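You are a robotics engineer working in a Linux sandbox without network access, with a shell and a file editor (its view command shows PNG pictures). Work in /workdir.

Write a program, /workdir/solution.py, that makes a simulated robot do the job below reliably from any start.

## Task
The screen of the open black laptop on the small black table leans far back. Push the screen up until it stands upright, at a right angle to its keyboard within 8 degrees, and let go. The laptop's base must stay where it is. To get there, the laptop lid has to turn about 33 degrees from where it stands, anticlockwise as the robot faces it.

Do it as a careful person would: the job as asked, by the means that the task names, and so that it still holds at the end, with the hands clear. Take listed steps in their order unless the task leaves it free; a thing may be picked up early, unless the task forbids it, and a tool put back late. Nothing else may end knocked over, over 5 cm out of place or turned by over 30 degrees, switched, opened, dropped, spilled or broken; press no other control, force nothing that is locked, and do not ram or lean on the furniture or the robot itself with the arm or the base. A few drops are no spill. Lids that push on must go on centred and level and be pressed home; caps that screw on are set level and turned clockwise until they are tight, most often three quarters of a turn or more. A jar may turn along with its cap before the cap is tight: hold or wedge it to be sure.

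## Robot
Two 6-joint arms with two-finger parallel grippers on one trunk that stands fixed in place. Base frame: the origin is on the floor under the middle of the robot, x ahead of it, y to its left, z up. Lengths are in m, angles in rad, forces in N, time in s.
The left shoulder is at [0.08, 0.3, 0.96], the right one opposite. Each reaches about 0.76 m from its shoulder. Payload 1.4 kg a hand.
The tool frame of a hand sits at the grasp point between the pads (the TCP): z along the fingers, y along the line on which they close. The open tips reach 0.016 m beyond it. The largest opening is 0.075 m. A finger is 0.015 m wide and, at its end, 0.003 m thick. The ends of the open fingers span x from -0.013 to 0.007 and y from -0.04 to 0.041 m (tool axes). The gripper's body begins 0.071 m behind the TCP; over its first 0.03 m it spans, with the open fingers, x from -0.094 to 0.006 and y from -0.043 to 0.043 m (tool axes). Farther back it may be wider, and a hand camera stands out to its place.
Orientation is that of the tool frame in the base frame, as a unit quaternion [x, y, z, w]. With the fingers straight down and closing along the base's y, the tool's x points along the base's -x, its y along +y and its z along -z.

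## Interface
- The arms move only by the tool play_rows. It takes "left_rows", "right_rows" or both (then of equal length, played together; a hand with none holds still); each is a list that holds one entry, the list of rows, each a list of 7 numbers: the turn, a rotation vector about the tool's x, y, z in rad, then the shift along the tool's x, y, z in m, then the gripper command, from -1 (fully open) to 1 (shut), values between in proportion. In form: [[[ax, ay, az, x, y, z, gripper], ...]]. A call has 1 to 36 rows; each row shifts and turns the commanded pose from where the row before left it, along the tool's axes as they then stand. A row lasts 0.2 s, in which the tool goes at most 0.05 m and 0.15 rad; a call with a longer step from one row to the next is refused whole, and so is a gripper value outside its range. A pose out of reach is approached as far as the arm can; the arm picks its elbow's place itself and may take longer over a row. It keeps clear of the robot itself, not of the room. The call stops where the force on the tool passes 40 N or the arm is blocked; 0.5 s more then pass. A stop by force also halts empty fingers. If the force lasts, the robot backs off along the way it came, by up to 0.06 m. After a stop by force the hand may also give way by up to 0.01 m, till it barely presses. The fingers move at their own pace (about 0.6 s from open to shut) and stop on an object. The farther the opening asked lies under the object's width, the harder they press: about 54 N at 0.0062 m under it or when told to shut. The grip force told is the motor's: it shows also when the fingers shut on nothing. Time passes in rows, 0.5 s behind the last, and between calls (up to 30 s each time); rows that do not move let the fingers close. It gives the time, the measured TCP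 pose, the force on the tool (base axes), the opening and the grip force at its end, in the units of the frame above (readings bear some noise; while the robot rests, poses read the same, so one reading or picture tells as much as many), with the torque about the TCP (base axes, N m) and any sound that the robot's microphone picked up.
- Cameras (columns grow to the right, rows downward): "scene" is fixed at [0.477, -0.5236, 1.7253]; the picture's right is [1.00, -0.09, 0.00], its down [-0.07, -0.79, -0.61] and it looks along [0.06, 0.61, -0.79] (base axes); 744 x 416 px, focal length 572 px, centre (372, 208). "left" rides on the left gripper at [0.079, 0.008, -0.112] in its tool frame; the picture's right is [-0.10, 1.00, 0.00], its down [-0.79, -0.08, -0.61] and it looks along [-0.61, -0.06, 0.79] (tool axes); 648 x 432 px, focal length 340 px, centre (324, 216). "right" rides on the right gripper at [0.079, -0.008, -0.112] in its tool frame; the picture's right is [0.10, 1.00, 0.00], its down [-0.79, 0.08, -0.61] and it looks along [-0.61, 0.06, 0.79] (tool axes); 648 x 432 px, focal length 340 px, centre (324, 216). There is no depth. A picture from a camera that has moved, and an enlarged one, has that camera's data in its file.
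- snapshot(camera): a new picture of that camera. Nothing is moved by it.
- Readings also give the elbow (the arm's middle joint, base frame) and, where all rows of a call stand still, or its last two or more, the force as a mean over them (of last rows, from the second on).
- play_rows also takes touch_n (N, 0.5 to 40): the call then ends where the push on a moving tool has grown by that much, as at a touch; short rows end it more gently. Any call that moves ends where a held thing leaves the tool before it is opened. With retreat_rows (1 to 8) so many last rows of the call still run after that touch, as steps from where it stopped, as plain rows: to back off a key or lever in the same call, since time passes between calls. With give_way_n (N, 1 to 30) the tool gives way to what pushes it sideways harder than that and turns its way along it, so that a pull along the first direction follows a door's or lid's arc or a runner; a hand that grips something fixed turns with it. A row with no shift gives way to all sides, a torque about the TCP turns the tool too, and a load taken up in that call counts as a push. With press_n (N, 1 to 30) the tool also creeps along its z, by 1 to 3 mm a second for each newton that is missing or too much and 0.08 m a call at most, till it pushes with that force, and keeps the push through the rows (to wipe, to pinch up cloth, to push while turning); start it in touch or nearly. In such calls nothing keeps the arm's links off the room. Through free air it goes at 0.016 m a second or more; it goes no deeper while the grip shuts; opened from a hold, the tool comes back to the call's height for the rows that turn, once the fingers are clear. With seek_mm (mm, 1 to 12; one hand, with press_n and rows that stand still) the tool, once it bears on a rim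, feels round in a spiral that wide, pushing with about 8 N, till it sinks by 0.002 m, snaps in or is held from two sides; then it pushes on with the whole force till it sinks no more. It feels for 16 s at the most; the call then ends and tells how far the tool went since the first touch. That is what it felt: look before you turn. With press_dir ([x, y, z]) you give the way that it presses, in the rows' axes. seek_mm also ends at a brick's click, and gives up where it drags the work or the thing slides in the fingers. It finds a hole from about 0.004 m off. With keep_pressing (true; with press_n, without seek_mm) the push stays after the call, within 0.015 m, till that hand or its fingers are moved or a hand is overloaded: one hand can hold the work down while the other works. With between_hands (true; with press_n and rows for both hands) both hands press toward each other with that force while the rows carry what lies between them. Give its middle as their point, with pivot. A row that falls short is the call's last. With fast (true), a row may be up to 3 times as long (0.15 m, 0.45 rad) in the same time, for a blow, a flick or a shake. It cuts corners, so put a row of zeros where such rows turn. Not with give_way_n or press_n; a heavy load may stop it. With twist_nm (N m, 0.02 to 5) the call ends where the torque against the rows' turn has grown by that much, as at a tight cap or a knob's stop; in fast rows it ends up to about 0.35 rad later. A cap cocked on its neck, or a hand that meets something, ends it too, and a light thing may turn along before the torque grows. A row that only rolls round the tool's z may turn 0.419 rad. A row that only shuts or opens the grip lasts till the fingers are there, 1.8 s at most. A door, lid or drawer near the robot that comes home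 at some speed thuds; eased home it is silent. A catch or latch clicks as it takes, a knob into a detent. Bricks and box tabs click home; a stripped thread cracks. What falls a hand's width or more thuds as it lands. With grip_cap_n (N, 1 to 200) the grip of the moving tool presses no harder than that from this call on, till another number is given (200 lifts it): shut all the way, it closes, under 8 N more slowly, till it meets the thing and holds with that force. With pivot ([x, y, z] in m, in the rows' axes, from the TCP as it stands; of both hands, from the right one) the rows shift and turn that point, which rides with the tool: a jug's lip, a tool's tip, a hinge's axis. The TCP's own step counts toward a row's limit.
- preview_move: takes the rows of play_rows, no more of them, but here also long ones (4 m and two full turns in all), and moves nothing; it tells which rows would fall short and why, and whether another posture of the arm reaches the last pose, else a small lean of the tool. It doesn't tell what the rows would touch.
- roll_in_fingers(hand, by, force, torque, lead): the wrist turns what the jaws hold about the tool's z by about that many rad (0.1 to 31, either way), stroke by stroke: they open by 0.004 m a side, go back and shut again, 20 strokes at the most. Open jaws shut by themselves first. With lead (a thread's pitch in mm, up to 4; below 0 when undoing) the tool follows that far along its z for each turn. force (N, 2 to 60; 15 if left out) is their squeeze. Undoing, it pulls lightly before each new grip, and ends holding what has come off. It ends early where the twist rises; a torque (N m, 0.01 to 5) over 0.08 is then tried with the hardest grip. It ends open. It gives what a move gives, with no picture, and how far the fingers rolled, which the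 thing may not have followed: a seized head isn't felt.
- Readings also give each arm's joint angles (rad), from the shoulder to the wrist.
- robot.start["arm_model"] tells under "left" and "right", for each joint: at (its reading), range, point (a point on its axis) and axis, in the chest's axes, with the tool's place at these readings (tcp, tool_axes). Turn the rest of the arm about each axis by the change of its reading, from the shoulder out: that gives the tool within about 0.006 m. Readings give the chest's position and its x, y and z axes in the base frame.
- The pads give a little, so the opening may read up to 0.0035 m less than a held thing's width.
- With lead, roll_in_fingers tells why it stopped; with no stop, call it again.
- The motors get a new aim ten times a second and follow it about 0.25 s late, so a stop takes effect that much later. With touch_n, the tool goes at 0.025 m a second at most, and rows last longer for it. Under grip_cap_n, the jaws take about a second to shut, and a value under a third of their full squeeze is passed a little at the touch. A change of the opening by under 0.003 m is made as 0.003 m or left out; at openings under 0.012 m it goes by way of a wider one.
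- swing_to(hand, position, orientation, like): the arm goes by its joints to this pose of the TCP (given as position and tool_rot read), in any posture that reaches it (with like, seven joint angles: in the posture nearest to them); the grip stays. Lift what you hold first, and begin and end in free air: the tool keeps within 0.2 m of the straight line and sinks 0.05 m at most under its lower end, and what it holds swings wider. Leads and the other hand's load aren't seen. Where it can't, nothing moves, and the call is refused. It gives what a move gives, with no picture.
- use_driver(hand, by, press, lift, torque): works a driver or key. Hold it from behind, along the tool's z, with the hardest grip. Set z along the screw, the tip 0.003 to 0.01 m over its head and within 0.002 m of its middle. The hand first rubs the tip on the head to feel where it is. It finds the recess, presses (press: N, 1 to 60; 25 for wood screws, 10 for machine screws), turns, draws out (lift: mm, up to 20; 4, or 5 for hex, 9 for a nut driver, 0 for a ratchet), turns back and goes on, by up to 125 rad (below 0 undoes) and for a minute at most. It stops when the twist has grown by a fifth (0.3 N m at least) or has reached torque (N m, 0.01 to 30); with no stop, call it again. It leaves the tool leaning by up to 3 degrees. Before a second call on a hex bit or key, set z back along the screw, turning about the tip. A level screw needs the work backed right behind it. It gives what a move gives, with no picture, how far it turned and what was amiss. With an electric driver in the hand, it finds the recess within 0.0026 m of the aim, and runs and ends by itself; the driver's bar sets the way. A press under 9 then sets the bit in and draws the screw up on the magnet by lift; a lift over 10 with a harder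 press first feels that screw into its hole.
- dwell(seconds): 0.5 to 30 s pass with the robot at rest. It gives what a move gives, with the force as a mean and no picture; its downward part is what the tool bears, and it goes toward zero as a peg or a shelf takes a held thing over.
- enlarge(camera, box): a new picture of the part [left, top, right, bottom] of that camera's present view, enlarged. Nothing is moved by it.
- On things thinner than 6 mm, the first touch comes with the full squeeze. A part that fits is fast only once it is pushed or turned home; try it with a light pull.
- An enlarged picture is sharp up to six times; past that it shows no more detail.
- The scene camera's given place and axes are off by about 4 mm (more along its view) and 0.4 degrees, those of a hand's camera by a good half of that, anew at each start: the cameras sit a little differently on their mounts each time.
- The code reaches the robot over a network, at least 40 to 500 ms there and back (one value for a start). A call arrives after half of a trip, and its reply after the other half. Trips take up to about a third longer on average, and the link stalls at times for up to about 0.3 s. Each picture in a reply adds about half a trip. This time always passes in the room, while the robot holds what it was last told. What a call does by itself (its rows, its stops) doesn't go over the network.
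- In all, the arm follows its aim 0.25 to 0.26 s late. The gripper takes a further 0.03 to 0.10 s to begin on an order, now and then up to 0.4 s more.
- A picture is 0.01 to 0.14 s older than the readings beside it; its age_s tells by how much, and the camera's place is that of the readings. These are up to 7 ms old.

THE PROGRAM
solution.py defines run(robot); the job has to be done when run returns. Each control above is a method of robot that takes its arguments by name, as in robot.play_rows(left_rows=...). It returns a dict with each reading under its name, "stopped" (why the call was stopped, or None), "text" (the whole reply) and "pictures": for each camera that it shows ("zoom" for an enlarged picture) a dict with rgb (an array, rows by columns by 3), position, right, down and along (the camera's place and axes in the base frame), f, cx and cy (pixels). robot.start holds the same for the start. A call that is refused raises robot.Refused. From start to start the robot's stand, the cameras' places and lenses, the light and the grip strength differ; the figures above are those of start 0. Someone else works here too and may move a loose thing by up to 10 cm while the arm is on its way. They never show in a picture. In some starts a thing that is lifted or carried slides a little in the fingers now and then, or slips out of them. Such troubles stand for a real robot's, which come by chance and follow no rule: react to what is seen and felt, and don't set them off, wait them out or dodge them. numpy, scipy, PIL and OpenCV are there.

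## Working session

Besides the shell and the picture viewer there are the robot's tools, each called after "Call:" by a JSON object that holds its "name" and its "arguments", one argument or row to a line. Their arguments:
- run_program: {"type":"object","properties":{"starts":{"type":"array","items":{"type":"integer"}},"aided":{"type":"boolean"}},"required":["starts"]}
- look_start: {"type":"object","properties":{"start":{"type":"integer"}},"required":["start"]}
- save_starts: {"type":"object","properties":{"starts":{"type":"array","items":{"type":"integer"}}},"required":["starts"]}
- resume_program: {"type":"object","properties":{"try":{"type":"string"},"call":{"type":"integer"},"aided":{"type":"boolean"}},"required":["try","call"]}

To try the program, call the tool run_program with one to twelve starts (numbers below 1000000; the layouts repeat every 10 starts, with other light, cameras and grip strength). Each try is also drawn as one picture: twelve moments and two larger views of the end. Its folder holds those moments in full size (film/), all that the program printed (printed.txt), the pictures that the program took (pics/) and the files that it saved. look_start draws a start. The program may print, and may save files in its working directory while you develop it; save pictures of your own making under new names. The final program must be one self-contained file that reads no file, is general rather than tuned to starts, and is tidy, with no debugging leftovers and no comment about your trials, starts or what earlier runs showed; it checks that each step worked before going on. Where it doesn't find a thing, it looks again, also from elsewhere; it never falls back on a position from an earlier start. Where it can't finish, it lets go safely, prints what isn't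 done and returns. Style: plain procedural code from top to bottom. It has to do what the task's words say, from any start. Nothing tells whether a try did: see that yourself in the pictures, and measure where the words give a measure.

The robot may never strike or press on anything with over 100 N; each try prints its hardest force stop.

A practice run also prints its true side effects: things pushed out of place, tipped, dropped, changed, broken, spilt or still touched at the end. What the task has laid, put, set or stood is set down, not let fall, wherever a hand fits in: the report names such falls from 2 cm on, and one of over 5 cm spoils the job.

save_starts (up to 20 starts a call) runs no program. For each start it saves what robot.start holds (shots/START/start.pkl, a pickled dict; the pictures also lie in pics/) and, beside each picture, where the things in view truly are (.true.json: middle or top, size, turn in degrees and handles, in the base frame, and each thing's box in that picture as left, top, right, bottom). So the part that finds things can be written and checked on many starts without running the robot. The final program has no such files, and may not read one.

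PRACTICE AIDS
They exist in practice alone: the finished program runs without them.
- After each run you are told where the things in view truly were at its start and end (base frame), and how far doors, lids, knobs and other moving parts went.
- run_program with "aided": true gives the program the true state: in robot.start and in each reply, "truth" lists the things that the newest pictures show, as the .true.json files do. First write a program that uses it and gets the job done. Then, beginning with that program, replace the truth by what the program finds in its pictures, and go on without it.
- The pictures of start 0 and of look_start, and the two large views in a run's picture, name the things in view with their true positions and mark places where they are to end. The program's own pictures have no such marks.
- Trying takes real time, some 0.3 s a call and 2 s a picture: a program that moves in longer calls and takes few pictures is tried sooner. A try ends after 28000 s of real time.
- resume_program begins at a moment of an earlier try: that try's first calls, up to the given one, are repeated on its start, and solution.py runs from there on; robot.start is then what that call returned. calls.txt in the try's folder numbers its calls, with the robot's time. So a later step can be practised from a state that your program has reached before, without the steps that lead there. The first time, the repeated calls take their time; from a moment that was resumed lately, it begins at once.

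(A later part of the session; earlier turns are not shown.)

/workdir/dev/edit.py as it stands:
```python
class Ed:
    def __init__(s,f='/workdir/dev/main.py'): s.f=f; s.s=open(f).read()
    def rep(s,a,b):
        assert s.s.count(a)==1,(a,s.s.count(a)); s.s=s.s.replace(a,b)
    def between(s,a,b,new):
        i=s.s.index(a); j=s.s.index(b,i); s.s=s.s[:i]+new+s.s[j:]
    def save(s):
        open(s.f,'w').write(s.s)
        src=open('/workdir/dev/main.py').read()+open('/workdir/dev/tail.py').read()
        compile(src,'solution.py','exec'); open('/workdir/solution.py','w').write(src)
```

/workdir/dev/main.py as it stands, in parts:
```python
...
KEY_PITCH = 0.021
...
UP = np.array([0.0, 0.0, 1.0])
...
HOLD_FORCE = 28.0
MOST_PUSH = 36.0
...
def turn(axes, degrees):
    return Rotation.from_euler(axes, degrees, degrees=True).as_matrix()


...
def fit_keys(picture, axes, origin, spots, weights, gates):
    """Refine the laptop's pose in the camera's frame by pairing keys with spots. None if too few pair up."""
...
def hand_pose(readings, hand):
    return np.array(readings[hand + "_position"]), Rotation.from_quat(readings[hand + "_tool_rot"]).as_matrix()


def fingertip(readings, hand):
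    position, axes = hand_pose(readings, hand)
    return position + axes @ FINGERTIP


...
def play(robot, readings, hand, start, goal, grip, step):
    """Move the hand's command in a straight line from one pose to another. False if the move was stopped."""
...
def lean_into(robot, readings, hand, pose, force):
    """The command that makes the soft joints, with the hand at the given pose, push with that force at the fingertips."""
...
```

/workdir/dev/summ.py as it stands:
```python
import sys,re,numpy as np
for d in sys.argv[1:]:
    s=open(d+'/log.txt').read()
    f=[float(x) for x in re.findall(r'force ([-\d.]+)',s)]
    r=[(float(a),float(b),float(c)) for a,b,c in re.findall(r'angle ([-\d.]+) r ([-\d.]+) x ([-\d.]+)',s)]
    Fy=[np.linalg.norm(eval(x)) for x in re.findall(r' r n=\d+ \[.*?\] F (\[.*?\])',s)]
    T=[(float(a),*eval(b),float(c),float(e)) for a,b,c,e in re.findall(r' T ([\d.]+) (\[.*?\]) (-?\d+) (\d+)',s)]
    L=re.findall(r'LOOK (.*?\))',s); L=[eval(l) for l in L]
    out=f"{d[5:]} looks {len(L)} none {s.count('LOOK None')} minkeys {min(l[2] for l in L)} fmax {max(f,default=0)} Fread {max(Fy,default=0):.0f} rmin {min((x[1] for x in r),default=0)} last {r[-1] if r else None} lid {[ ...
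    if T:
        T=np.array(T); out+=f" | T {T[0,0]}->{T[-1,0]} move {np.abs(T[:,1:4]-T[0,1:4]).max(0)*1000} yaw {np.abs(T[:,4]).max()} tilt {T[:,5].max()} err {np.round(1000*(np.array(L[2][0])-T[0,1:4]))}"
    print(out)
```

View /workdir/runs/011_start40/film.png

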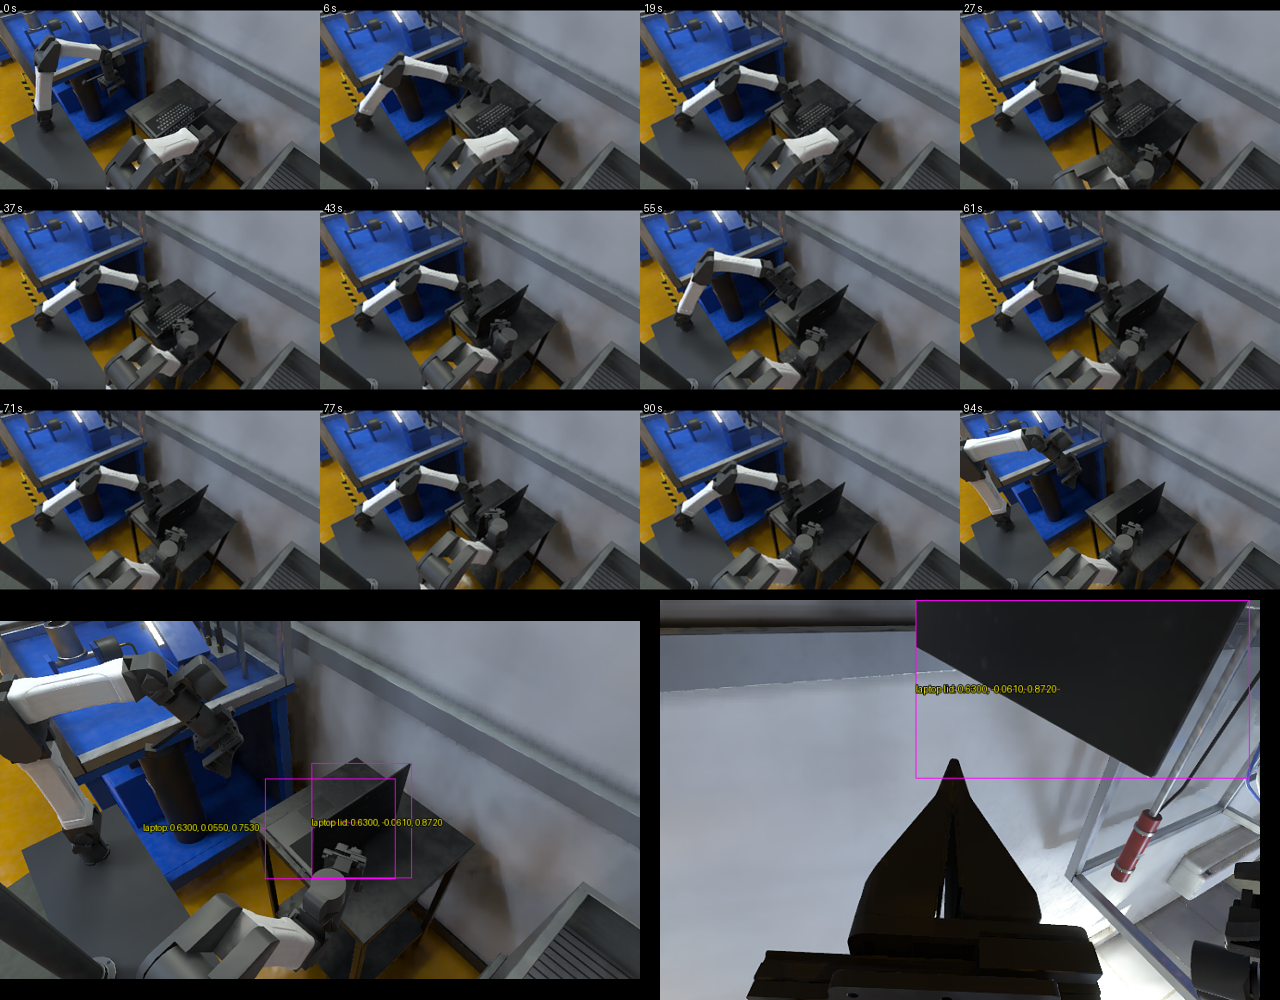

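```bash
cd /workdir && cat > /tmp/e.py <<'EOF'
import sys; sys.path.insert(0,'/workdir/dev')
from edit import Ed
e=Ed()
e.rep('''    command = lean_into(robot, readings, "right", hand_pose(readings, "right"), -np.array(readings["right_wrist_force"]))
''','''    if readings["stopped"] or force > MOST_PUSH:
        # A blocked arm drops its command, so the command is inferred from the force that is left.
        push = -np.array(readings["right_wrist_force"])
        command = lean_into(robot, readings, "right", hand_pose(readings, "right"), push)
''')
e.rep('''    for _ in range(2):
        if not play(robot''','''    for _ in range(3):
        if not play(robot''')
e.rep('''def run(robot):
''','''def hands_are_clear(readings, laptop):
    """Whether the fingertips of both hands are well off the lid and the deck."""
    normal = laptop["axes"] @ turn("x", laptop["lid"]) @ UP
    tips = [fingertip(readings, hand) - laptop["origin"] for hand in ("left", "right")]
    return all(abs(tip @ normal) > 0.04 and tip[2] > 0.04 for tip in tips)


def run(robot):
''')
e.rep('''    else:
        print(f"Done''','''    elif not hands_are_clear(readings, laptop):
        print("Not done: the screen is upright, but a hand could not be taken clear of the laptop.")
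    else:
        print(f"Done''')
e.rep('''    miss = fingertip(readings, "left") - spot
    return np.linalg.norm(miss[:2]) < within and abs(miss[2]) < 2 * within and readings["left_wrist_force"][2] > 0.65 * HOLD_FORCE
''','''    miss = fingertip(readings, "left") - spot
    on_spot = np.linalg.norm(miss[:2]) < within and abs(miss[2]) < 2 * within
    return on_spot and readings["left_wrist_force"][2] > 0.65 * HOLD_FORCE
''')
e.rep('''                _, most, _, (j, i) = cv2.minMaxLoc(cv2.GaussianBlur(tally.reshape(cells, cells).astype(float), (5, 5), 1.0))
''','''                tally = cv2.GaussianBlur(tally.reshape(cells, cells).astype(float), (5, 5), 1.0)
                _, most, _, (j, i) = cv2.minMaxLoc(tally)
''')
e.rep('''    fits = [fit_keys(picture, axes, origin, spots, weights, (0.009, 0.008, 0.006, 0.005)) for _, axes, origin in guesses[:30]]
''','''    fits = [fit_keys(picture, axes, origin, spots, weights, (0.009, 0.008, 0.006, 0.005))
            for _, axes, origin in guesses[:30]]
''')
e.rep('''    fits = [fit_keys(picture, fit["axes"], fit["origin"] + fit["axes"] @ [KEY_PITCH * (k - 0.4 * row), KEY_PITCH * row, 0],
                     spots, weights, (0.008, 0.006, 0.005)) for k in range(-7, 8) for row in (-1, 0, 1)]
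''','''    shifts = [KEY_PITCH * np.array([k - 0.4 * row, row, 0]) for k in range(-7, 8) for row in (-1, 0, 1)]
    fits = [fit_keys(picture, fit["axes"], fit["origin"] + fit["axes"] @ shift, spots, weights, (0.008, 0.006, 0.005))
            for shift in shifts]
''')
e.rep('''    """The command that makes the soft joints, with the hand at the given pose, push with that force at the fingertips."""''',
'''    """The command under which the soft joints leave the hand at that pose, its fingertips pushing with that force."""''')
e.save()
EOF
python3 /tmp/e.py && awk 'length>120{print FILENAME": "FNR": "length}' dev/main.py; sed -n '175,420p' dev/main.py
```

```text
def look(robot, readings):
    """The laptop as the left hand's camera sees it now, or None."""
    picture = robot.snapshot(camera="left")["pictures"]["left"]
    fit = find_keys(picture)
    if fit is None:
        return None
    laptop = place_laptop(picture, fit, hand_pose(readings, "left")[0])
    laptop["lid"] = lid_angle(picture, fit)
    return laptop


# ---------------------------------------------------------------- moving

def hand_pose(readings, hand):
    return np.array(readings[hand + "_position"]), Rotation.from_quat(readings[hand + "_tool_rot"]).as_matrix()


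def fingertip(readings, hand):
    position, axes = hand_pose(readings, hand)
    return position + axes @ FINGERTIP


def play_rows(robot, readings, hand, rows, **options):
    """Play rows with one hand and keep the new readings. False if the call was stopped or refused."""
    try:
        readings.update(robot.play_rows(**{hand + "_rows": [rows]}, **options))
    except robot.Refused:
        return False
    return not readings["stopped"]


def play(robot, readings, hand, start, goal, grip, step):
    """Move the hand's command in a straight line from one pose to another. False if the move was stopped."""
    shift = goal[0] - start[0]
    rotvec = Rotation.from_matrix(start[1].T @ goal[1]).as_rotvec()
    count = int(np.ceil(max(np.linalg.norm(shift) / step, np.linalg.norm(rotvec) / 0.12, 1)))
    shifts = [Rotation.from_rotvec(-rotvec * k / count).apply(start[1].T @ shift) / count for k in range(count)]
    rows = [[*(rotvec / count).tolist(), *row.tolist(), grip] for row in shifts]
    return all(play_rows(robot, readings, hand, rows[first:first + 36]) for first in range(0, count, 36))


def move(robot, readings, hand, position, axes, grip, step=0.03, within=0.015):
    """Move through free air to a pose. False if the hand does not get there."""
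    for _ in range(3):
        if not play(robot, readings, hand, hand_pose(readings, hand), (position, axes), grip, step):
            return False
        if np.linalg.norm(hand_pose(readings, hand)[0] - position) < within:
            return True
    return False


def lean_into(robot, readings, hand, pose, force):
    """The command under which the soft joints leave the hand at that pose, its fingertips pushing with that force."""
    model = robot.start["arm_model"][hand]
    tip = fingertip(readings, hand)
    rotation, shift, joints = np.eye(3), np.array(readings["chest position"]), []
    for axis, point, at, angle, stiffness in zip(model["axis"], model["point"], model["at"],
                                                 readings[hand + "_joint angles"], JOINT_STIFFNESS):
        axis, point = rotation @ axis, rotation @ point + shift
        joints.append((axis * (np.cross(axis, tip - point) @ force) / stiffness, point))
        step = Rotation.from_rotvec(axis * (angle - at)).as_matrix()
        rotation, shift = step @ rotation, step @ (shift - point) + point
    position, axes = pose
    for rotvec, point in reversed(joints):
        step = Rotation.from_rotvec(rotvec).as_matrix()
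        position, axes = step @ (position - point) + point, step @ axes
    return position, axes


# ---------------------------------------------------------------- the job's steps

def view_pose(laptop, side):
    """A pose of the left hand from which its camera sees all keys and the lid's far edge."""
    return on_laptop(laptop, [-0.25, 0.22 + side, 0.31]), hand_axes(laptop["yaw"] - 22 - 120 * side, 30)


def survey(robot, readings, laptop, expected):
    """Find the laptop and measure its lid, from several places if need be. None if that fails.

    A lid angle counts once it agrees with the expected one or with that from another place.
    """
    searches = [([0.33, 0.22, 1.06], -22, 28), ([0.30, 0.12, 1.04], -20, 20), ([0.42, 0.25, 1.08], -35, 32),
                ([0.32, 0.28, 1.04], -5, 22), ([0.38, 0.08, 1.05], -20, 32)]
    sides, angles = [0.0, -0.04, 0.04, -0.08], [expected]
    while searches and sides:
        if laptop is None:
            position, yaw, pitch = searches.pop(0)
            move(robot, readings, "left", np.array(position), hand_axes(yaw, pitch), OPEN)
        else:
            move(robot, readings, "left", *view_pose(laptop, sides.pop(0)), OPEN)
        laptop = look(robot, readings)
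        if laptop and laptop["keys"] >= 38 and laptop["lid"] is not None:
            if any(abs(laptop["lid"] - angle) < 6 for angle in angles):
                return laptop
            angles.append(laptop["lid"])
    return None


def hold_pose(laptop, height, raised=0.0):
    """The left hand, its fingertips that high over the hold spot: as upright as reach allows, leaning off the lid."""
    spot = on_laptop(laptop, HOLD_SPOT)
    reach = np.hypot(spot[0] - 0.06, spot[1] - 0.3)
    axes = laptop["axes"] @ turn("x", -15) @ hand_axes(-5, np.clip(8 + 230 * (reach - 0.51), 6, 35) + raised)
    return spot + height * UP - axes @ FINGERTIP, axes


def reach_for_base(robot, readings, laptop):
    """Guide the left fingertips by sight to just over the hold spot. The laptop's pose, or None."""
    for height in (0.11, 0.04):
        for _ in range(3):
            if not move(robot, readings, "left", *hold_pose(laptop, height, raised=12), OPEN):
                return None
            seen = look(robot, readings)
            if seen is None:
                return None
            drift = np.linalg.norm(on_laptop(seen, HOLD_SPOT) - on_laptop(laptop, HOLD_SPOT))
            laptop = seen
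            if drift < 0.02:
                break
        else:
            return None
    if not move(robot, readings, "left", *hold_pose(laptop, 0.015), SHUT, step=0.006, within=0.006):
        return None
    return laptop


def base_is_held(readings, spot, within):
    """Whether the left fingertips press firmly on the deck, no farther than that beside the spot."""
    miss = fingertip(readings, "left") - spot
    on_spot = np.linalg.norm(miss[:2]) < within and abs(miss[2]) < 2 * within
    return on_spot and readings["left_wrist_force"][2] > 0.65 * HOLD_FORCE


def press_base(robot, readings, laptop):
    """Press the left fingertips on the deck and keep pressing. False if the hold is not good."""
    downward = hand_pose(readings, "left")[1].T @ -UP
    for _ in range(3):
        if not play_rows(robot, readings, "left", [[0, 0, 0, 0, 0, 0, SHUT]] * 18, press_n=HOLD_FORCE,
                         press_dir=downward.tolist(), keep_pressing=True):
            return False
        if readings["left_wrist_force"][2] > HOLD_FORCE - 3:
            break
    return base_is_held(readings, on_laptop(laptop, HOLD_SPOT), 0.018)


def let_go_of_base(robot, readings, laptop):
    """Take the push off the deck straight upward, then lift the left hand clear."""
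    position, axes = hand_pose(readings, "left")
    play(robot, readings, "left", (position, axes), (position + 0.13 * UP, axes), SHUT, 0.012)
    move(robot, readings, "left", *hold_pose(laptop, 0.09, raised=12), SHUT)


def push_point(laptop, angle):
    """Where the fingertips touch the lid's back when it stands at that angle."""
    return on_laptop(laptop, turn("x", angle) @ [PUSH_X, PUSH_RADIUS, LID_THICKNESS])


def pushed_to(laptop, readings):
    """The lid angle that goes with the right fingertips' present place."""
    _, y, z = laptop["axes"].T @ (fingertip(readings, "right") - laptop["origin"])
    return np.degrees(np.arctan2(z, y) - LID_THICKNESS / np.hypot(y, z))


def behind_lid(laptop, angle, gap):
    """The right hand, its fingers level and their tips that far behind the lid."""
    axes = laptop["axes"] @ hand_axes(55, 85)
    return push_point(laptop, angle) - gap * laptop["axes"][:, 1] - axes @ FINGERTIP, axes


def clear_of_lid(laptop, angle):
    """The right hand well behind the lid, on its way there or back."""
    axes = laptop["axes"] @ hand_axes(30, 85)
    return push_point(laptop, angle) + laptop["axes"] @ [-0.03, -0.10, 0.0] - axes @ FINGERTIP, axes


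def push_lid(robot, readings, laptop, goal):
    """Push the lid in small steps until the fingertips read the goal angle, then back off. The angle they reached."""
    held_at = fingertip(readings, "left")
    command = hand_pose(readings, "right")
    angle, force = pushed_to(laptop, readings), 0.0
    for _ in range(30):
        if angle < goal + 0.7 or force > MOST_PUSH or not base_is_held(readings, held_at, 0.008):
            break
        aim = angle - np.clip(0.7 * (angle - goal), 1.0, 5.0)
        pose = behind_lid(laptop, aim, 0.0)
        normal = laptop["axes"] @ turn("x", aim) @ -UP
        # Pushing a little toward the hinge as well keeps the base from tipping.
        way = laptop["axes"] @ turn("x", aim) @ [0.0, -0.1, -1.0]
        target = lean_into(robot, readings, "right", pose, force * way)
        if not play(robot, readings, "right", command, target, SHUT, 0.006):
            break
        command, angle = target, pushed_to(laptop, readings)
        # What the fingertips fall short of their aim tells how much more force the hinge needs.
        give = (lean_into(robot, readings, "right", pose, way)[0] - pose[0]) @ normal
        force = max(force + np.radians(angle - aim) * PUSH_RADIUS / give, 0.0)
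    if readings["stopped"] or force > MOST_PUSH:
        # A blocked arm drops its command, so the command is inferred from the force that is left.
        push = -np.array(readings["right_wrist_force"])
        command = lean_into(robot, readings, "right", hand_pose(readings, "right"), push)
    play(robot, readings, "right", command, behind_lid(laptop, angle, 0.04), SHUT, 0.015)
    return angle


def raise_lid(robot, readings, laptop, start, goal):
    """Hold the base, push the lid from start to goal and take both hands away. The angle reached, or None."""
    reached = None
    if press_base(robot, readings, laptop):
        if (move(robot, readings, "right", *clear_of_lid(laptop, start), SHUT)
                and move(robot, readings, "right", *behind_lid(laptop, start, 0.03), SHUT)):
            reached = push_lid(robot, readings, laptop, goal)
        move(robot, readings, "right", *clear_of_lid(laptop, reached or start), SHUT)
    let_go_of_base(robot, readings, laptop)
    return reached


def hands_are_clear(readings, laptop):
    """Whether the fingertips of both hands are well off the lid and the deck."""
    normal = laptop["axes"] @ turn("x", laptop["lid"]) @ UP
    tips = [fingertip(readings, hand) - laptop["origin"] for hand in ("left", "right")]
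    return all(abs(tip @ normal) > 0.04 and tip[2] > 0.04 for tip in tips)


def run(robot):
    readings = dict(robot.start)
    laptop = survey(robot, readings, None, LEANING)
    lag = 2.5    # degrees by which the lid stays behind the angle that the fingertips read
    base_moved = False
    for _ in range(4):
        if laptop is None or base_moved or laptop["lid"] < UPRIGHT + GOOD_ENOUGH:
            break
        lid = laptop["lid"]
        near = reach_for_base(robot, readings, laptop)
        reached = raise_lid(robot, readings, near, lid - lag, UPRIGHT - lag) if near else None
        laptop = survey(robot, readings, near or laptop, lid if reached is None else reached + lag)
        if laptop and reached is not None:
            lag = np.clip(laptop["lid"] - reached, -10, 10)
            base_moved = np.linalg.norm((laptop["origin"] - near["origin"])[:2]) > 0.03
    if laptop is None:
        print("Not done: the laptop and its lid could not be made out.")
    elif base_moved:
        print(f"Not done: the base has shifted; the screen stands at {laptop['lid']:.0f} degrees to the keyboard.")
    elif abs(laptop["lid"] - UPRIGHT) > TOLERANCE:
        print(f"Not done: the screen stands at {laptop['lid']:.0f} degrees to the keyboard.")
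    elif not hands_are_clear(readings, laptop):
        print("Not done: the screen is upright, but a hand could not be taken clear of the laptop.")
```

Call:
{"name": "run_program", "arguments": {
  "starts": [42,43,44,45,46,47,48,49,50,51,52,53],
  "aided": true
}}

```text
start 42: the program ran to its end; ended at 43 s after 28 calls; force stops 0; side effects: none; picture: runs/012_start42/film.png
truly, at the start (base frame, m): laptop lid middle [0.58, -0.067, 0.853], turned to 123.9 degrees (shut 0.0, open 125.0); laptop middle [0.58, 0.106, 0.753], turned -180.0 degrees
truly, at the end (base frame, m): laptop lid middle [0.58, -0.006, 0.873], turned to 89.9 degrees (shut 0.0, open 125.0); laptop power button middle [0.414, 0.028, 0.754], slid to -0.0 (shut 0.0, open 0.002); laptop middle [0.58, 0.106, 0.753], turned -180.0 degrees
truly, parts that move: laptop lid turns from 0 (shut) to 125 (open) degrees: 123.9 at the start, 89.9 to 123.9 on the way, 89.9 at the end; laptop power button slides from 0 (shut) to 2 (open) mm: -0 at the start, -0 to -0 on the way, -0 at the end
Done: the screen stands at 90 degrees to the keyboard.

start 43: the program ran to its end; ended at 52 s after 29 calls; force stops 0; side effects: none; picture: runs/012_start43/film.png
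truly, at the start (base frame, m): laptop lid middle [0.63, -0.119, 0.853], turned to 123.6 degrees (shut 0.0, open 125.0); laptop power button middle [0.463, -0.026, 0.754], slid to -0.0 (shut 0.0, open 0.002); laptop middle [0.629, 0.053, 0.753], turned -180.0 degrees
truly, at the end (base frame, m): laptop lid middle [0.63, -0.057, 0.873], turned to 88.9 degrees (shut 0.0, open 125.0); laptop middle [0.629, 0.053, 0.753], turned -180.0 degrees
truly, parts that move: laptop lid turns from 0 (shut) to 125 (open) degrees: 123.6 at the start, 88.9 to 123.8 on the way, 88.9 at the end; laptop power button slides from 0 (shut) to 2 (open) mm: -0 at the start, -0 to -0 on the way, -0 at the end
Done: the screen stands at 89 degrees to the keyboard.

start 44: the program ran to its end; ended at 44 s after 29 calls; force stops 0; side effects: none; picture: runs/012_start44/film.png
truly, at the start (base frame, m): laptop lid middle [0.53, -0.067, 0.853], turned to 124.1 degrees (shut 0.0, open 125.0); laptop middle [0.53, 0.105, 0.753], turned -180.0 degrees
truly, at the end (base frame, m): laptop lid middle [0.53, -0.002, 0.872], turned to 87.6 degrees (shut 0.0, open 125.0); laptop power button middle [0.364, 0.028, 0.754], slid to -0.0 (shut 0.0, open 0.002); laptop middle [0.53, 0.105, 0.753], turned -180.0 degrees
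truly, parts that move: laptop lid turns from 0 (shut) to 125 (open) degrees: 124.1 at the start, 87.6 to 124.1 on the way, 87.6 at the end; laptop power button slides from 0 (shut) to 2 (open) mm: -0 at the start, -0 to -0 on the way, -0 at the end
Done: the screen stands at 88 degrees to the keyboard.

start 45: the program ran to its end; ended at 48 s after 29 calls; force stops 0; side effects: none; picture: runs/012_start45/film.png
truly, at the start (base frame, m): laptop lid middle [0.58, -0.067, 0.853], turned to 124.1 degrees (shut 0.0, open 125.0); laptop middle [0.58, 0.106, 0.753], turned -180.0 degrees; laptop power button middle [0.414, 0.028, 0.754], slid to -0.0 (shut 0.0, open 0.002)
truly, at the end (base frame, m): laptop lid middle [0.58, -0.011, 0.872], turned to 92.3 degrees (shut 0.0, open 125.0); laptop power button middle [0.414, 0.028, 0.754], slid to -0.0 (shut 0.0, open 0.002); laptop middle [0.58, 0.106, 0.753], turned -180.0 degrees
truly, parts that move: laptop lid turns from 0 (shut) to 125 (open) degrees: 124.1 at the start, 92.3 to 124.2 on the way, 92.3 at the end; laptop power button slides from 0 (shut) to 2 (open) mm: -0 at the start, -0 to -0 on the way, -0 at the end
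Done: the screen stands at 92 degrees to the keyboard.

start 46: the program ran to its end; ended at 46 s after 27 calls; force stops 0; side effects: none; picture: runs/012_start46/film.png
truly, at the start (base frame, m): laptop lid middle [0.63, -0.116, 0.854], turned to 123.1 degrees (shut 0.0, open 125.0); laptop power button middle [0.465, -0.022, 0.754], slid to -0.0 (shut 0.0, open 0.002); laptop middle [0.63, 0.055, 0.753], turned 180.0 degrees
truly, at the end (base frame, m): laptop lid middle [0.63, -0.06, 0.872], turned to 91.7 degrees (shut 0.0, open 125.0); laptop power button middle [0.465, -0.022, 0.754], slid to -0.0 (shut 0.0, open 0.002); laptop middle [0.63, 0.055, 0.753], turned 180.0 degrees
truly, parts that move: laptop lid turns from 0 (shut) to 125 (open) degrees: 123.1 at the start, 91.7 to 123.2 on the way, 91.7 at the end; laptop power button slides from 0 (shut) to 2 (open) mm: -0 at the start, -0 to -0 on the way, -0 at the end
Done: the screen stands at 92 degrees to the keyboard.

start 47: the program ran to its end; ended at 48 s after 27 calls; force stops 0; side effects: none; picture: runs/012_start47/film.png
truly, at the start (base frame, m): laptop lid middle [0.53, -0.066, 0.853], turned to 123.7 degrees (shut 0.0, open 125.0); laptop middle [0.53, 0.106, 0.753], turned -180.0 degrees
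truly, at the end (base frame, m): laptop lid middle [0.53, -0.007, 0.872], turned to 90.5 degrees (shut 0.0, open 125.0); laptop power button middle [0.364, 0.028, 0.754], slid to -0.0 (shut 0.0, open 0.002); laptop middle [0.53, 0.106, 0.753], turned -180.0 degrees
truly, parts that move: laptop lid turns from 0 (shut) to 125 (open) degrees: 123.7 at the start, 90.5 to 123.8 on the way, 90.5 at the end; laptop power button slides from 0 (shut) to 2 (open) mm: -0 at the start, -0 to -0 on the way, -0 at the end
Done: the screen stands at 90 degrees to the keyboard.

start 48: the program ran to its end; ended at 45 s after 29 calls; force stops 0; side effects: none; picture: runs/012_start48/film.png
truly, at the start (base frame, m): laptop lid middle [0.58, -0.067, 0.853], turned to 123.8 degrees (shut 0.0, open 125.0); laptop middle [0.58, 0.105, 0.753], turned -180.0 degrees; laptop power button middle [0.414, 0.028, 0.754], slid to -0.0 (shut 0.0, open 0.002)
truly, at the end (base frame, m): laptop lid middle [0.58, -0.01, 0.872], turned to 91.8 degrees (shut 0.0, open 125.0); laptop power button middle [0.414, 0.028, 0.754], slid to -0.0 (shut 0.0, open 0.002); laptop middle [0.58, 0.105, 0.753], turned -180.0 degrees
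truly, parts that move: laptop lid turns from 0 (shut) to 125 (open) degrees: 123.8 at the start, 91.7 to 123.9 on the way, 91.8 at the end; laptop power button slides from 0 (shut) to 2 (open) mm: -0 at the start, -0 to -0 on the way, -0 at the end
Done: the screen stands at 92 degrees to the keyboard.

start 49: the program ran to its end; ended at 41 s after 27 calls; force stops 0; side effects: none; picture: runs/012_start49/film.png
truly, at the start (base frame, m): laptop lid middle [0.53, -0.068, 0.852], turned to 124.8 degrees (shut 0.0, open 125.0); laptop middle [0.53, 0.105, 0.753], turned -180.0 degrees
truly, at the end (base frame, m): laptop lid middle [0.53, -0.003, 0.873], turned to 88.3 degrees (shut 0.0, open 125.0); laptop power button middle [0.364, 0.028, 0.754], slid to -0.0 (shut 0.0, open 0.002); laptop middle [0.53, 0.105, 0.753], turned -180.0 degrees
truly, parts that move: laptop lid turns from 0 (shut) to 125 (open) degrees: 124.8 at the start, 88.3 to 124.9 on the way, 88.3 at the end; laptop power button slides from 0 (shut) to 2 (open) mm: -0 at the start, -0 to -0 on the way, -0 at the end
Done: the screen stands at 88 degrees to the keyboard.

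start 50: the program ran to its end; ended at 52 s after 29 calls; force stops 0; side effects: none; picture: runs/012_start50/film.png
truly, at the start (base frame, m): laptop lid middle [0.63, -0.117, 0.853], turned to 123.8 degrees (shut 0.0, open 125.0); laptop power button middle [0.464, -0.022, 0.754], slid to -0.0 (shut 0.0, open 0.002); laptop middle [0.63, 0.055, 0.753], turned 180.0 degrees
truly, at the end (base frame, m): laptop lid middle [0.63, -0.054, 0.873], turned to 88.9 degrees (shut 0.0, open 125.0); laptop power button middle [0.464, -0.022, 0.754], slid to -0.0 (shut 0.0, open 0.002); laptop middle [0.63, 0.055, 0.753], turned -180.0 degrees
truly, parts that move: laptop lid turns from 0 (shut) to 125 (open) degrees: 123.8 at the start, 88.9 to 123.9 on the way, 88.9 at the end; laptop power button slides from 0 (shut) to 2 (open) mm: -0 at the start, -0 to -0 on the way, -0 at the end
Done: the screen stands at 89 degrees to the keyboard.

start 51: the program ran to its end; ended at 45 s after 29 calls; force stops 0; side effects: none; picture: runs/012_start51/film.png
truly, at the start (base frame, m): laptop lid middle [0.53, -0.068, 0.852], turned to 124.3 degrees (shut 0.0, open 125.0); laptop middle [0.53, 0.105, 0.753], turned 180.0 degrees
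truly, at the end (base frame, m): laptop lid middle [0.53, -0.007, 0.872], turned to 90.2 degrees (shut 0.0, open 125.0); laptop power button middle [0.364, 0.028, 0.754], slid to -0.0 (shut 0.0, open 0.002); laptop middle [0.53, 0.105, 0.753], turned -180.0 degrees
truly, parts that move: laptop lid turns from 0 (shut) to 125 (open) degrees: 124.3 at the start, 90.2 to 124.4 on the way, 90.2 at the end; laptop power button slides from 0 (shut) to 2 (open) mm: -0 at the start, -0 to -0 on the way, -0 at the end
Done: the screen stands at 90 degrees to the keyboard.

start 52: the program ran to its end; ended at 49 s after 29 calls; force stops 0; side effects: none; picture: runs/012_start52/film.png
truly, at the start (base frame, m): laptop lid middle [0.58, -0.066, 0.853], turned to 123.5 degrees (shut 0.0, open 125.0); laptop middle [0.58, 0.106, 0.753], turned -180.0 degrees
truly, at the end (base frame, m): laptop lid middle [0.58, -0.004, 0.873], turned to 89.1 degrees (shut 0.0, open 125.0); laptop power button middle [0.414, 0.028, 0.754], slid to -0.0 (shut 0.0, open 0.002); laptop middle [0.58, 0.106, 0.753], turned -180.0 degrees
truly, parts that move: laptop lid turns from 0 (shut) to 125 (open) degrees: 123.5 at the start, 89.1 to 123.5 on the way, 89.1 at the end; laptop power button slides from 0 (shut) to 2 (open) mm: -0 at the start, -0 to -0 on the way, -0 at the end
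Done: the screen stands at 89 degrees to the keyboard.

start 53: the program ran to its end; ended at 50 s after 28 calls; force stops 0; side effects: none; picture: runs/012_start53/film.png
truly, at the start (base frame, m): laptop lid middle [0.63, -0.115, 0.854], turned to 123.1 degrees (shut 0.0, open 125.0); laptop power button middle [0.464, -0.022, 0.754], slid to -0.0 (shut 0.0, open 0.002); laptop middle [0.63, 0.056, 0.753], turned -180.0 degrees
truly, at the end (base frame, m): laptop lid middle [0.63, -0.055, 0.873], turned to 89.7 degrees (shut 0.0, open 125.0); laptop middle [0.63, 0.056, 0.753], turned -180.0 degrees
truly, parts that move: laptop lid turns from 0 (shut) to 125 (open) degrees: 123.1 at the start, 89.7 to 123.3 on the way, 89.7 at the end; laptop power button slides from 0 (shut) to 2 (open) mm: -0 at the start, -0 to -0 on the way, -0 at the end
Done: the screen stands at 90 degrees to the keyboard.
```

```bash
cd /workdir && python3 dev/summ.py runs/012_* | cut -c1-220; cat > dev/inject2.py <<'EOF'

_run2, _find = run, find_keys
_M = {"mode": 0, "n": 0}
def find_keys(picture):
    _M["n"] += 1
    if _M["mode"] == 1: return None                       # never seen
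    if _M["mode"] == 2 and _M["n"] in (1, 2, 6): return None   # lost now and then
    return _find(picture)
def run(robot):
    global MOST_PUSH
    x = [t for t in robot.start["truth"] if t["name"] == "laptop lid"][0]["pivot"][0]
    _M["mode"] = 0 if x < 0.55 else 1 if x < 0.6 else 2
    if _M["mode"] == 0: MOST_PUSH = 9.0
    print("MODE", _M["mode"])
    _run2(robot)
EOF
cat dev/main.py dev/tail.py dev/inject2.py > solution.py
```

```text
012_start42 looks 4 none 0 minkeys 44 fmax 15.1 Fread 18 rmin 0.172 last (88.1, 0.174, -0.095) lid [124.2, 123.5, 90.1] guard 0 stop 0 | T 123.9->89.9 move [0. 0. 0.] yaw 0.0 tilt 0.0 err [ 1.  4. -2.]
012_start43 looks 4 none 0 minkeys 44 fmax 13.4 Fread 15 rmin 0.176 last (86.6, 0.179, -0.094) lid [124.2, 123.6, 89.2] guard 0 stop 0 | T 123.6->88.9 move [1. 0. 0.] yaw 0.0 tilt 0.0 err [ 1. -6. -3.]
012_start44 looks 4 none 0 minkeys 44 fmax 19.2 Fread 20 rmin 0.169 last (86.4, 0.171, -0.1) lid [124.4, 87.7] guard 0 stop 0 | T 124.1->87.6 move [0. 0. 0.] yaw 0.0 tilt 0.0 err [ 2.  1. -5.]
012_start45 looks 4 none 0 minkeys 44 fmax 14.1 Fread 17 rmin 0.177 last (86.9, 0.183, -0.091) lid [123.9, 92.1] guard 0 stop 0 | T 124.1->92.3 move [0. 0. 0.] yaw 0.0 tilt 0.0 err [  2. -12.   7.]
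012_start46 looks 4 none 0 minkeys 44 fmax 8.0 Fread 9 rmin 0.18 last (87.6, 0.183, -0.089) lid [123.3, 122.6, 92.0] guard 0 stop 0 | T 123.1->91.7 move [0. 0. 0.] yaw 0.0 tilt 0.0 err [ -2. -12.   8.]
012_start47 looks 4 none 0 minkeys 44 fmax 12.4 Fread 15 rmin 0.178 last (87.4, 0.18, -0.092) lid [123.8, 90.5] guard 0 stop 0 | T 123.7->90.5 move [0. 0. 0.] yaw 0.0 tilt 0.0 err [ 3. -5.  7.]
012_start48 looks 4 none 0 minkeys 44 fmax 16.1 Fread 17 rmin 0.172 last (86.9, 0.177, -0.091) lid [124.2, 91.8] guard 0 stop 0 | T 123.8->91.8 move [0. 0. 0.] yaw 0.0 tilt 0.0 err [10. -4.  0.]
012_start49 looks 4 none 0 minkeys 44 fmax 7.6 Fread 11 rmin 0.2 last (87.5, 0.201, -0.078) lid [124.8, 88.3] guard 0 stop 0 | T 124.8->88.3 move [0. 0. 0.] yaw 0.0 tilt 0.0 err [6. 0. 3.]
012_start50 looks 4 none 0 minkeys 44 fmax 13.5 Fread 15 rmin 0.18 last (86.0, 0.18, -0.093) lid [124.4, 123.6, 89.5] guard 0 stop 0 | T 123.8->88.9 move [0. 0. 0.] yaw 0.0 tilt 0.0 err [ 3. -8.  1.]
012_start51 looks 4 none 0 minkeys 44 fmax 18.5 Fread 19 rmin 0.183 last (86.6, 0.188, -0.089) lid [124.4, 124.2, 90.4] guard 0 stop 0 | T 124.3->90.2 move [0. 0. 0.] yaw 0.0 tilt 0.0 err [ -2. -10.  -3.]
012_start52 looks 4 none 0 minkeys 44 fmax 13.1 Fread 14 rmin 0.173 last (87.2, 0.175, -0.093) lid [124.0, 89.4] guard 0 stop 0 | T 123.5->89.1 move [0. 0. 0.] yaw 0.0 tilt 0.0 err [ 5.  3. -3.]
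012_start53 looks 4 none 0 minkeys 44 fmax 10.3 Fread 13 rmin 0.178 last (87.4, 0.18, -0.091) lid [123.0, 122.9, 89.5] guard 0 stop 0 | T 123.1->89.7 move [0. 0. 0.] yaw 0.0 tilt 0.0 err [ 3. -7. -5.]
```

Call:
{"name": "run_program", "arguments": {
  "starts": [14,22,23,26],
  "aided": true
}}

```text
start 14: the program ran to its end; ended at 124 s after 74 calls; force stops 0; side effects: none; picture: runs/013_start14/film.png
truly, at the start (base frame, m): laptop lid middle [0.53, -0.067, 0.853], turned to 123.9 degrees (shut 0.0, open 125.0); laptop middle [0.53, 0.105, 0.753], turned 180.0 degrees
truly, at the end (base frame, m): laptop lid middle [0.53, -0.067, 0.853], turned to 123.6 degrees (shut 0.0, open 125.0); laptop power button middle [0.364, 0.027, 0.754], slid to -0.0 (shut 0.0, open 0.002); laptop middle [0.53, 0.105, 0.753], turned -180.0 degrees
truly, parts that move: laptop lid turns from 0 (shut) to 125 (open) degrees: 123.9 at the start, 123.6 to 123.9 on the way, 123.6 at the end; laptop power button slides from 0 (shut) to 2 (open) mm: -0 at the start, -0 to -0 on the way, -0 at the end
MODE 0
Not done: the screen stands at 124 degrees to the keyboard.

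start 22: the program ran to its end; ended at 12 s after 10 calls; force stops 0; side effects: none; picture: runs/013_start22/film.png
truly, at the start (base frame, m): laptop lid middle [0.58, -0.067, 0.853], turned to 124.0 degrees (shut 0.0, open 125.0); laptop middle [0.58, 0.105, 0.753], turned -180.0 degrees
truly, at the end (base frame, m): laptop lid middle [0.58, -0.067, 0.853], turned to 124.0 degrees (shut 0.0, open 125.0); laptop middle [0.58, 0.105, 0.753], turned -180.0 degrees
truly, parts that move: laptop lid turns from 0 (shut) to 125 (open) degrees: 124 at the start, 124 to 124 on the way, 124 at the end; laptop power button slides from 0 (shut) to 2 (open) mm: -0 at the start, -0 to -0 on the way, -0 at the end
MODE 1
Not done: the laptop and its lid could not be made out.

start 23: the program ran to its end; ended at 54 s after 35 calls; force stops 0; side effects: none; picture: runs/013_start23/film.png
truly, at the start (base frame, m): laptop lid middle [0.63, -0.116, 0.853], turned to 123.4 degrees (shut 0.0, open 125.0); laptop power button middle [0.464, -0.022, 0.754], slid to -0.0 (shut 0.0, open 0.002); laptop middle [0.63, 0.055, 0.753], turned 180.0 degrees
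truly, at the end (base frame, m): laptop lid middle [0.63, -0.057, 0.872], turned to 90.2 degrees (shut 0.0, open 125.0); laptop power button middle [0.464, -0.022, 0.754], slid to -0.0 (shut 0.0, open 0.002); laptop middle [0.63, 0.055, 0.753], turned -180.0 degrees
truly, parts that move: laptop lid turns from 0 (shut) to 125 (open) degrees: 123.4 at the start, 90.2 to 123.5 on the way, 90.2 at the end; laptop power button slides from 0 (shut) to 2 (open) mm: -0 at the start, -0 to -0 on the way, -0 at the end
MODE 2
Done: the screen stands at 90 degrees to the keyboard.

start 26: the program ran to its end; ended at 52 s after 34 calls; force stops 0; side effects: none; picture: runs/013_start26/film.png
truly, at the start (base frame, m): laptop lid middle [0.63, -0.116, 0.853], turned to 123.6 degrees (shut 0.0, open 125.0); laptop power button middle [0.464, -0.022, 0.754], slid to -0.0 (shut 0.0, open 0.002); laptop middle [0.63, 0.056, 0.753], turned -180.0 degrees
truly, at the end (base frame, m): laptop lid middle [0.63, -0.059, 0.872], turned to 91.5 degrees (shut 0.0, open 125.0); laptop power button middle [0.464, -0.022, 0.754], slid to -0.0 (shut 0.0, open 0.002); laptop middle [0.63, 0.056, 0.753], turned -180.0 degrees
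truly, parts that move: laptop lid turns from 0 (shut) to 125 (open) degrees: 123.6 at the start, 91.5 to 123.7 on the way, 91.5 at the end; laptop power button slides from 0 (shut) to 2 (open) mm: -0 at the start, -0 to -0 on the way, -0 at the end
MODE 2
Done: the screen stands at 92 degrees to the keyboard.
```

```bash
cd /workdir && cp dev/main.py solution.py && grep -n -E "truth|open\(|_p\(|start [0-9]|run [0-9]" solution.py; python3 -c "
import ast,sys
src=open('solution.py').read(); t=ast.parse(src)
names={n.id for n in ast.walk(t) if isinstance(n,ast.Name) and isinstance(n.ctx,ast.Load)}
defs=[n.name for n in t.body if isinstance(n,ast.FunctionDef)]+[x.id for n in t.body if isinstance(n,ast.Assign) for x in ast.walk(n.targets[0]) if isinstance(x,ast.Name)]
print('unused:',[d for d in defs if d not in names])"; sed -n 1,175p solution.py; tail -8 solution.py
```

```text
unused: ['run']
"""Push the laptop's screen upright with the right hand while the left hand holds the base down.

The laptop's frame has its origin in the middle of the hinge, x along the hinge away from the robot,
y toward the palm rest and z up. It is found from the key legends in the left hand's camera.
"""
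import cv2
import numpy as np
from scipy.spatial import cKDTree
from scipy.spatial.transform import Rotation

# The laptop's shape, in its own frame (m).
KEY_PITCH = 0.021
KEYS = np.array([[0.1306 - KEY_PITCH * (k + 0.4 * row), 0.024 + KEY_PITCH * row, 0.0]
                 for row, count in enumerate((12, 12, 10, 10)) for k in range(count)])
HALF_WIDTH = 0.165
LID_LENGTH = 0.222
LID_THICKNESS = 0.006
HOLD_SPOT = np.array([-0.124, 0.10, 0.0])    # bare deck, clear of keys, touchpad and power button
PUSH_X = -0.08                               # where along the hinge the lid is pushed
PUSH_RADIUS = 0.195                          # and how far from the hinge
DESK_HEIGHT = 0.76                           # only seeds the search for the keys

FINGERTIP = np.array([0.0, 0.0, 0.015])      # tool frame
FINGER_ROW = 160                             # the fingers never reach above this row of a hand's picture
OPEN, SHUT = -1.0, 1.0
UP = np.array([0.0, 0.0, 1.0])
JOINT_STIFFNESS = (80, 80, 80, 80, 10, 10, 10)    # N m / rad, shoulder to wrist
HOLD_FORCE = 28.0
MOST_PUSH = 36.0
LEANING, UPRIGHT = 123.0, 90.0               # degrees between lid and keyboard
GOOD_ENOUGH, TOLERANCE = 4.0, 8.0


def turn(axes, degrees):
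    return Rotation.from_euler(axes, degrees, degrees=True).as_matrix()


def hand_axes(yaw, pitch):
    """Tool axes with the fingers raised by pitch from straight down, toward the bearing yaw."""
    return turn("ZY", [yaw, -pitch]) @ np.diag([-1.0, 1.0, -1.0])


# ---------------------------------------------------------------- seeing

def camera_axes(picture):
    return Rotation.from_matrix(np.array([picture["right"], picture["down"], picture["along"]]).T).as_matrix()


def project(picture, points):
    """Pixels of points that are given in the camera's frame."""
    return points[..., :2] / np.maximum(points[..., 2:], 1e-3) * picture["f"] + [picture["cx"], picture["cy"]]


def brightness_at(picture, points):
    """Grey values at a grid of points in the camera's frame; NaN outside the picture."""
    grey = np.asarray(picture["rgb"], np.float32).mean(axis=2)
    pixels = (project(picture, points) - 0.5).astype(np.float32)
    return cv2.remap(grey, pixels[..., 0], pixels[..., 1], cv2.INTER_LINEAR, borderValue=np.nan)


def bright_spots(picture, axes, origin, x_range, y_range, step):
    """Key-sized bright spots on a plane whose pose is given in the camera's frame, and their strengths."""
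    x, y = np.meshgrid(np.arange(*x_range, step), np.arange(*y_range, step))
    points = np.dstack([x, y, 0 * x]) @ axes.T + origin
    flat = brightness_at(picture, points)
    key = np.ones((int(0.017 / step) | 1,) * 2, np.uint8)
    inside = cv2.erode(np.isfinite(flat).astype(np.uint8), key) > 0
    marks = cv2.morphologyEx(np.nan_to_num(flat), cv2.MORPH_TOPHAT, key)
    response = cv2.GaussianBlur(marks, (0, 0), 0.0042 / step) - cv2.GaussianBlur(marks, (0, 0), 0.009 / step)
    peaks = (response == cv2.dilate(response, key)) & (response > 0.7) & inside
    strongest = np.argsort(-response[peaks])[:200]
    return points[peaks][strongest], response[peaks][strongest]


def fit_keys(picture, axes, origin, spots, weights, gates):
    """Refine the laptop's pose in the camera's frame by pairing keys with spots. None if too few pair up."""
    if len(spots) < 12:
        return None
    lens = np.array([[picture["f"], 0, picture["cx"]], [0, picture["f"], picture["cy"]], [0, 0, 1.0]])
    for gate in gates:
        on_plane = spots * ((origin @ axes[:, 2]) / (spots @ axes[:, 2]))[:, None]
        gap, nearest = cKDTree(on_plane).query(KEYS @ axes.T + origin)
        paired = gap < gate
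        if paired.sum() < 12:
            return None
        rotvec, origin = cv2.solvePnPRefineLM(KEYS[paired], project(picture, spots[nearest[paired]]), lens, None,
                                              cv2.Rodrigues(axes)[0], origin.reshape(3, 1).copy())
        axes, origin = cv2.Rodrigues(rotvec)[0], origin.ravel()
    u, v = project(picture, KEYS @ axes.T + origin).T
    missing = ~paired & (v > 15) & (v < FINGER_ROW) & (np.abs(u - picture["cx"]) < picture["cx"] - 15)
    score = np.sum((weights[nearest] * (1 - (gap / 0.008) ** 2))[paired]) - missing.sum()
    return {"axes": axes, "origin": origin, "score": score, "keys": paired.sum(), "missing": missing.sum()}


def spot_weights(strengths):
    return np.minimum(2 * strengths / np.median(strengths[:20]), 1.0) if len(strengths) else strengths


def refine_keys(picture, fit):
    """Fit the keys again in a fine top view that is made with the given pose."""
    spots, strengths = bright_spots(picture, fit["axes"], fit["origin"], (-0.18, 0.18), (0.0, 0.12), 0.0005)
    return fit_keys(picture, fit["axes"], fit["origin"], spots, spot_weights(strengths), (0.008, 0.006, 0.005, 0.004))


def find_keys(picture):
    """The laptop's pose in the camera's frame, or None. Spots vote for it over camera tilts and laptop yaws."""
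    camera, eye = camera_axes(picture), np.asarray(picture["position"])
    height = eye[2] - DESK_HEIGHT
    corner, cell, cells = np.array([0.25, -0.4]), 0.004, 200
    spots, strengths = bright_spots(picture, camera.T, camera.T @ [-eye[0], -eye[1], -height],
                                    (0.25, 1.0), (-0.35, 0.4), 0.0015)
    if len(spots) < 12:
        return None
    weights = spot_weights(strengths)
    guesses = []
    for pitch in range(-8, 9, 2):
        for roll in range(-6, 7, 3):
            tilted = turn("yx", [pitch, roll]) @ camera
            rays = spots @ tilted.T
            places = eye[:2] + rays[:, :2] * (height / np.maximum(-rays[:, 2:], 0.01))
            for yaw in range(-36, 37, 3):
                spin = turn("z", yaw)
                votes = np.round((places[:, None] - (KEYS @ spin.T)[:, :2] - corner) / cell).astype(int)
                valid = ((votes >= 0) & (votes < cells)).all(axis=2)
                tally = np.bincount((votes @ [cells, 1])[valid], (weights[:, None] * valid)[valid], cells ** 2)
                tally = cv2.GaussianBlur(tally.reshape(cells, cells).astype(float), (5, 5), 1.0)
                _, most, _, (j, i) = cv2.minMaxLoc(tally)
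                origin = np.append(corner + cell * np.array([i, j]) - eye[:2], -height)
                guesses.append((most, tilted.T @ spin, tilted.T @ origin))
    guesses.sort(key=lambda guess: -guess[0])
    fits = [fit_keys(picture, axes, origin, spots, weights, (0.009, 0.008, 0.006, 0.005))
            for _, axes, origin in guesses[:30]]
    fit = max(filter(None, fits), key=lambda fit: fit["score"], default=None)
    if fit is None:
        return None
    # The keys form a lattice, so the same pose shifted by whole keys has to be ruled out.
    shifts = [KEY_PITCH * np.array([k - 0.4 * row, row, 0]) for k in range(-7, 8) for row in (-1, 0, 1)]
    fits = [fit_keys(picture, fit["axes"], fit["origin"] + fit["axes"] @ shift, spots, weights, (0.008, 0.006, 0.005))
            for shift in shifts]
    fit = max(filter(None, fits), key=lambda fit: fit["score"], default=fit)
    for _ in range(2):
        fit = refine_keys(picture, fit) or fit
    return fit if fit["keys"] >= 18 and fit["missing"] <= 5 else None


def lid_angle(picture, fit):
    """Degrees between lid and keyboard, from the lid's dark far edge against the lighter room; None if unclear."""
    angles = np.radians(np.arange(50, 140, 0.25))[:, None]
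    radii = np.linspace(0.07, LID_LENGTH - 0.01, 30)
    sides = []
    for offset in (-0.003, 0.003):
        y = radii * np.cos(angles) + offset * np.sin(angles)
        z = radii * np.sin(angles) - offset * np.cos(angles)
        sides.append(brightness_at(picture, np.dstack([0 * y + HALF_WIDTH, y, z]) @ fit["axes"].T + fit["origin"]))
    contrast = np.nan_to_num((sides[1] - sides[0]) / (sides[1] + sides[0] + 10))
    score = np.sort(contrast, axis=1)[:, :24].mean(axis=1)
    if score.max() < 0.1:
        return None
    weight = np.maximum(score - 0.7 * score.max(), 0) * (np.abs(angles[:, 0] - angles[np.argmax(score), 0]) < 0.05)
    return float(np.degrees(np.average(angles[:, 0], weights=weight)))


def place_laptop(picture, fit, anchor):
    """The laptop's frame in the base frame. The level keyboard corrects the camera's tilt about the anchor."""
    camera = camera_axes(picture)
    level = Rotation.align_vectors([UP], [camera @ fit["axes"][:, 2]])[0].as_matrix()
    axes = level @ camera @ fit["axes"]
    origin = anchor + level @ (np.asarray(picture["position"]) - anchor + camera @ fit["origin"])
    return {"origin": origin, "axes": axes, "yaw": np.degrees(np.arctan2(axes[1, 0], axes[0, 0])), "keys": fit["keys"]}


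def on_laptop(laptop, point):
    return laptop["origin"] + laptop["axes"] @ point


    elif base_moved:
        print(f"Not done: the base has shifted; the screen stands at {laptop['lid']:.0f} degrees to the keyboard.")
    elif abs(laptop["lid"] - UPRIGHT) > TOLERANCE:
        print(f"Not done: the screen stands at {laptop['lid']:.0f} degrees to the keyboard.")
    elif not hands_are_clear(readings, laptop):
        print("Not done: the screen is upright, but a hand could not be taken clear of the laptop.")
    else:
        print(f"Done: the screen stands at {laptop['lid']:.0f} degrees to the keyboard.")
```

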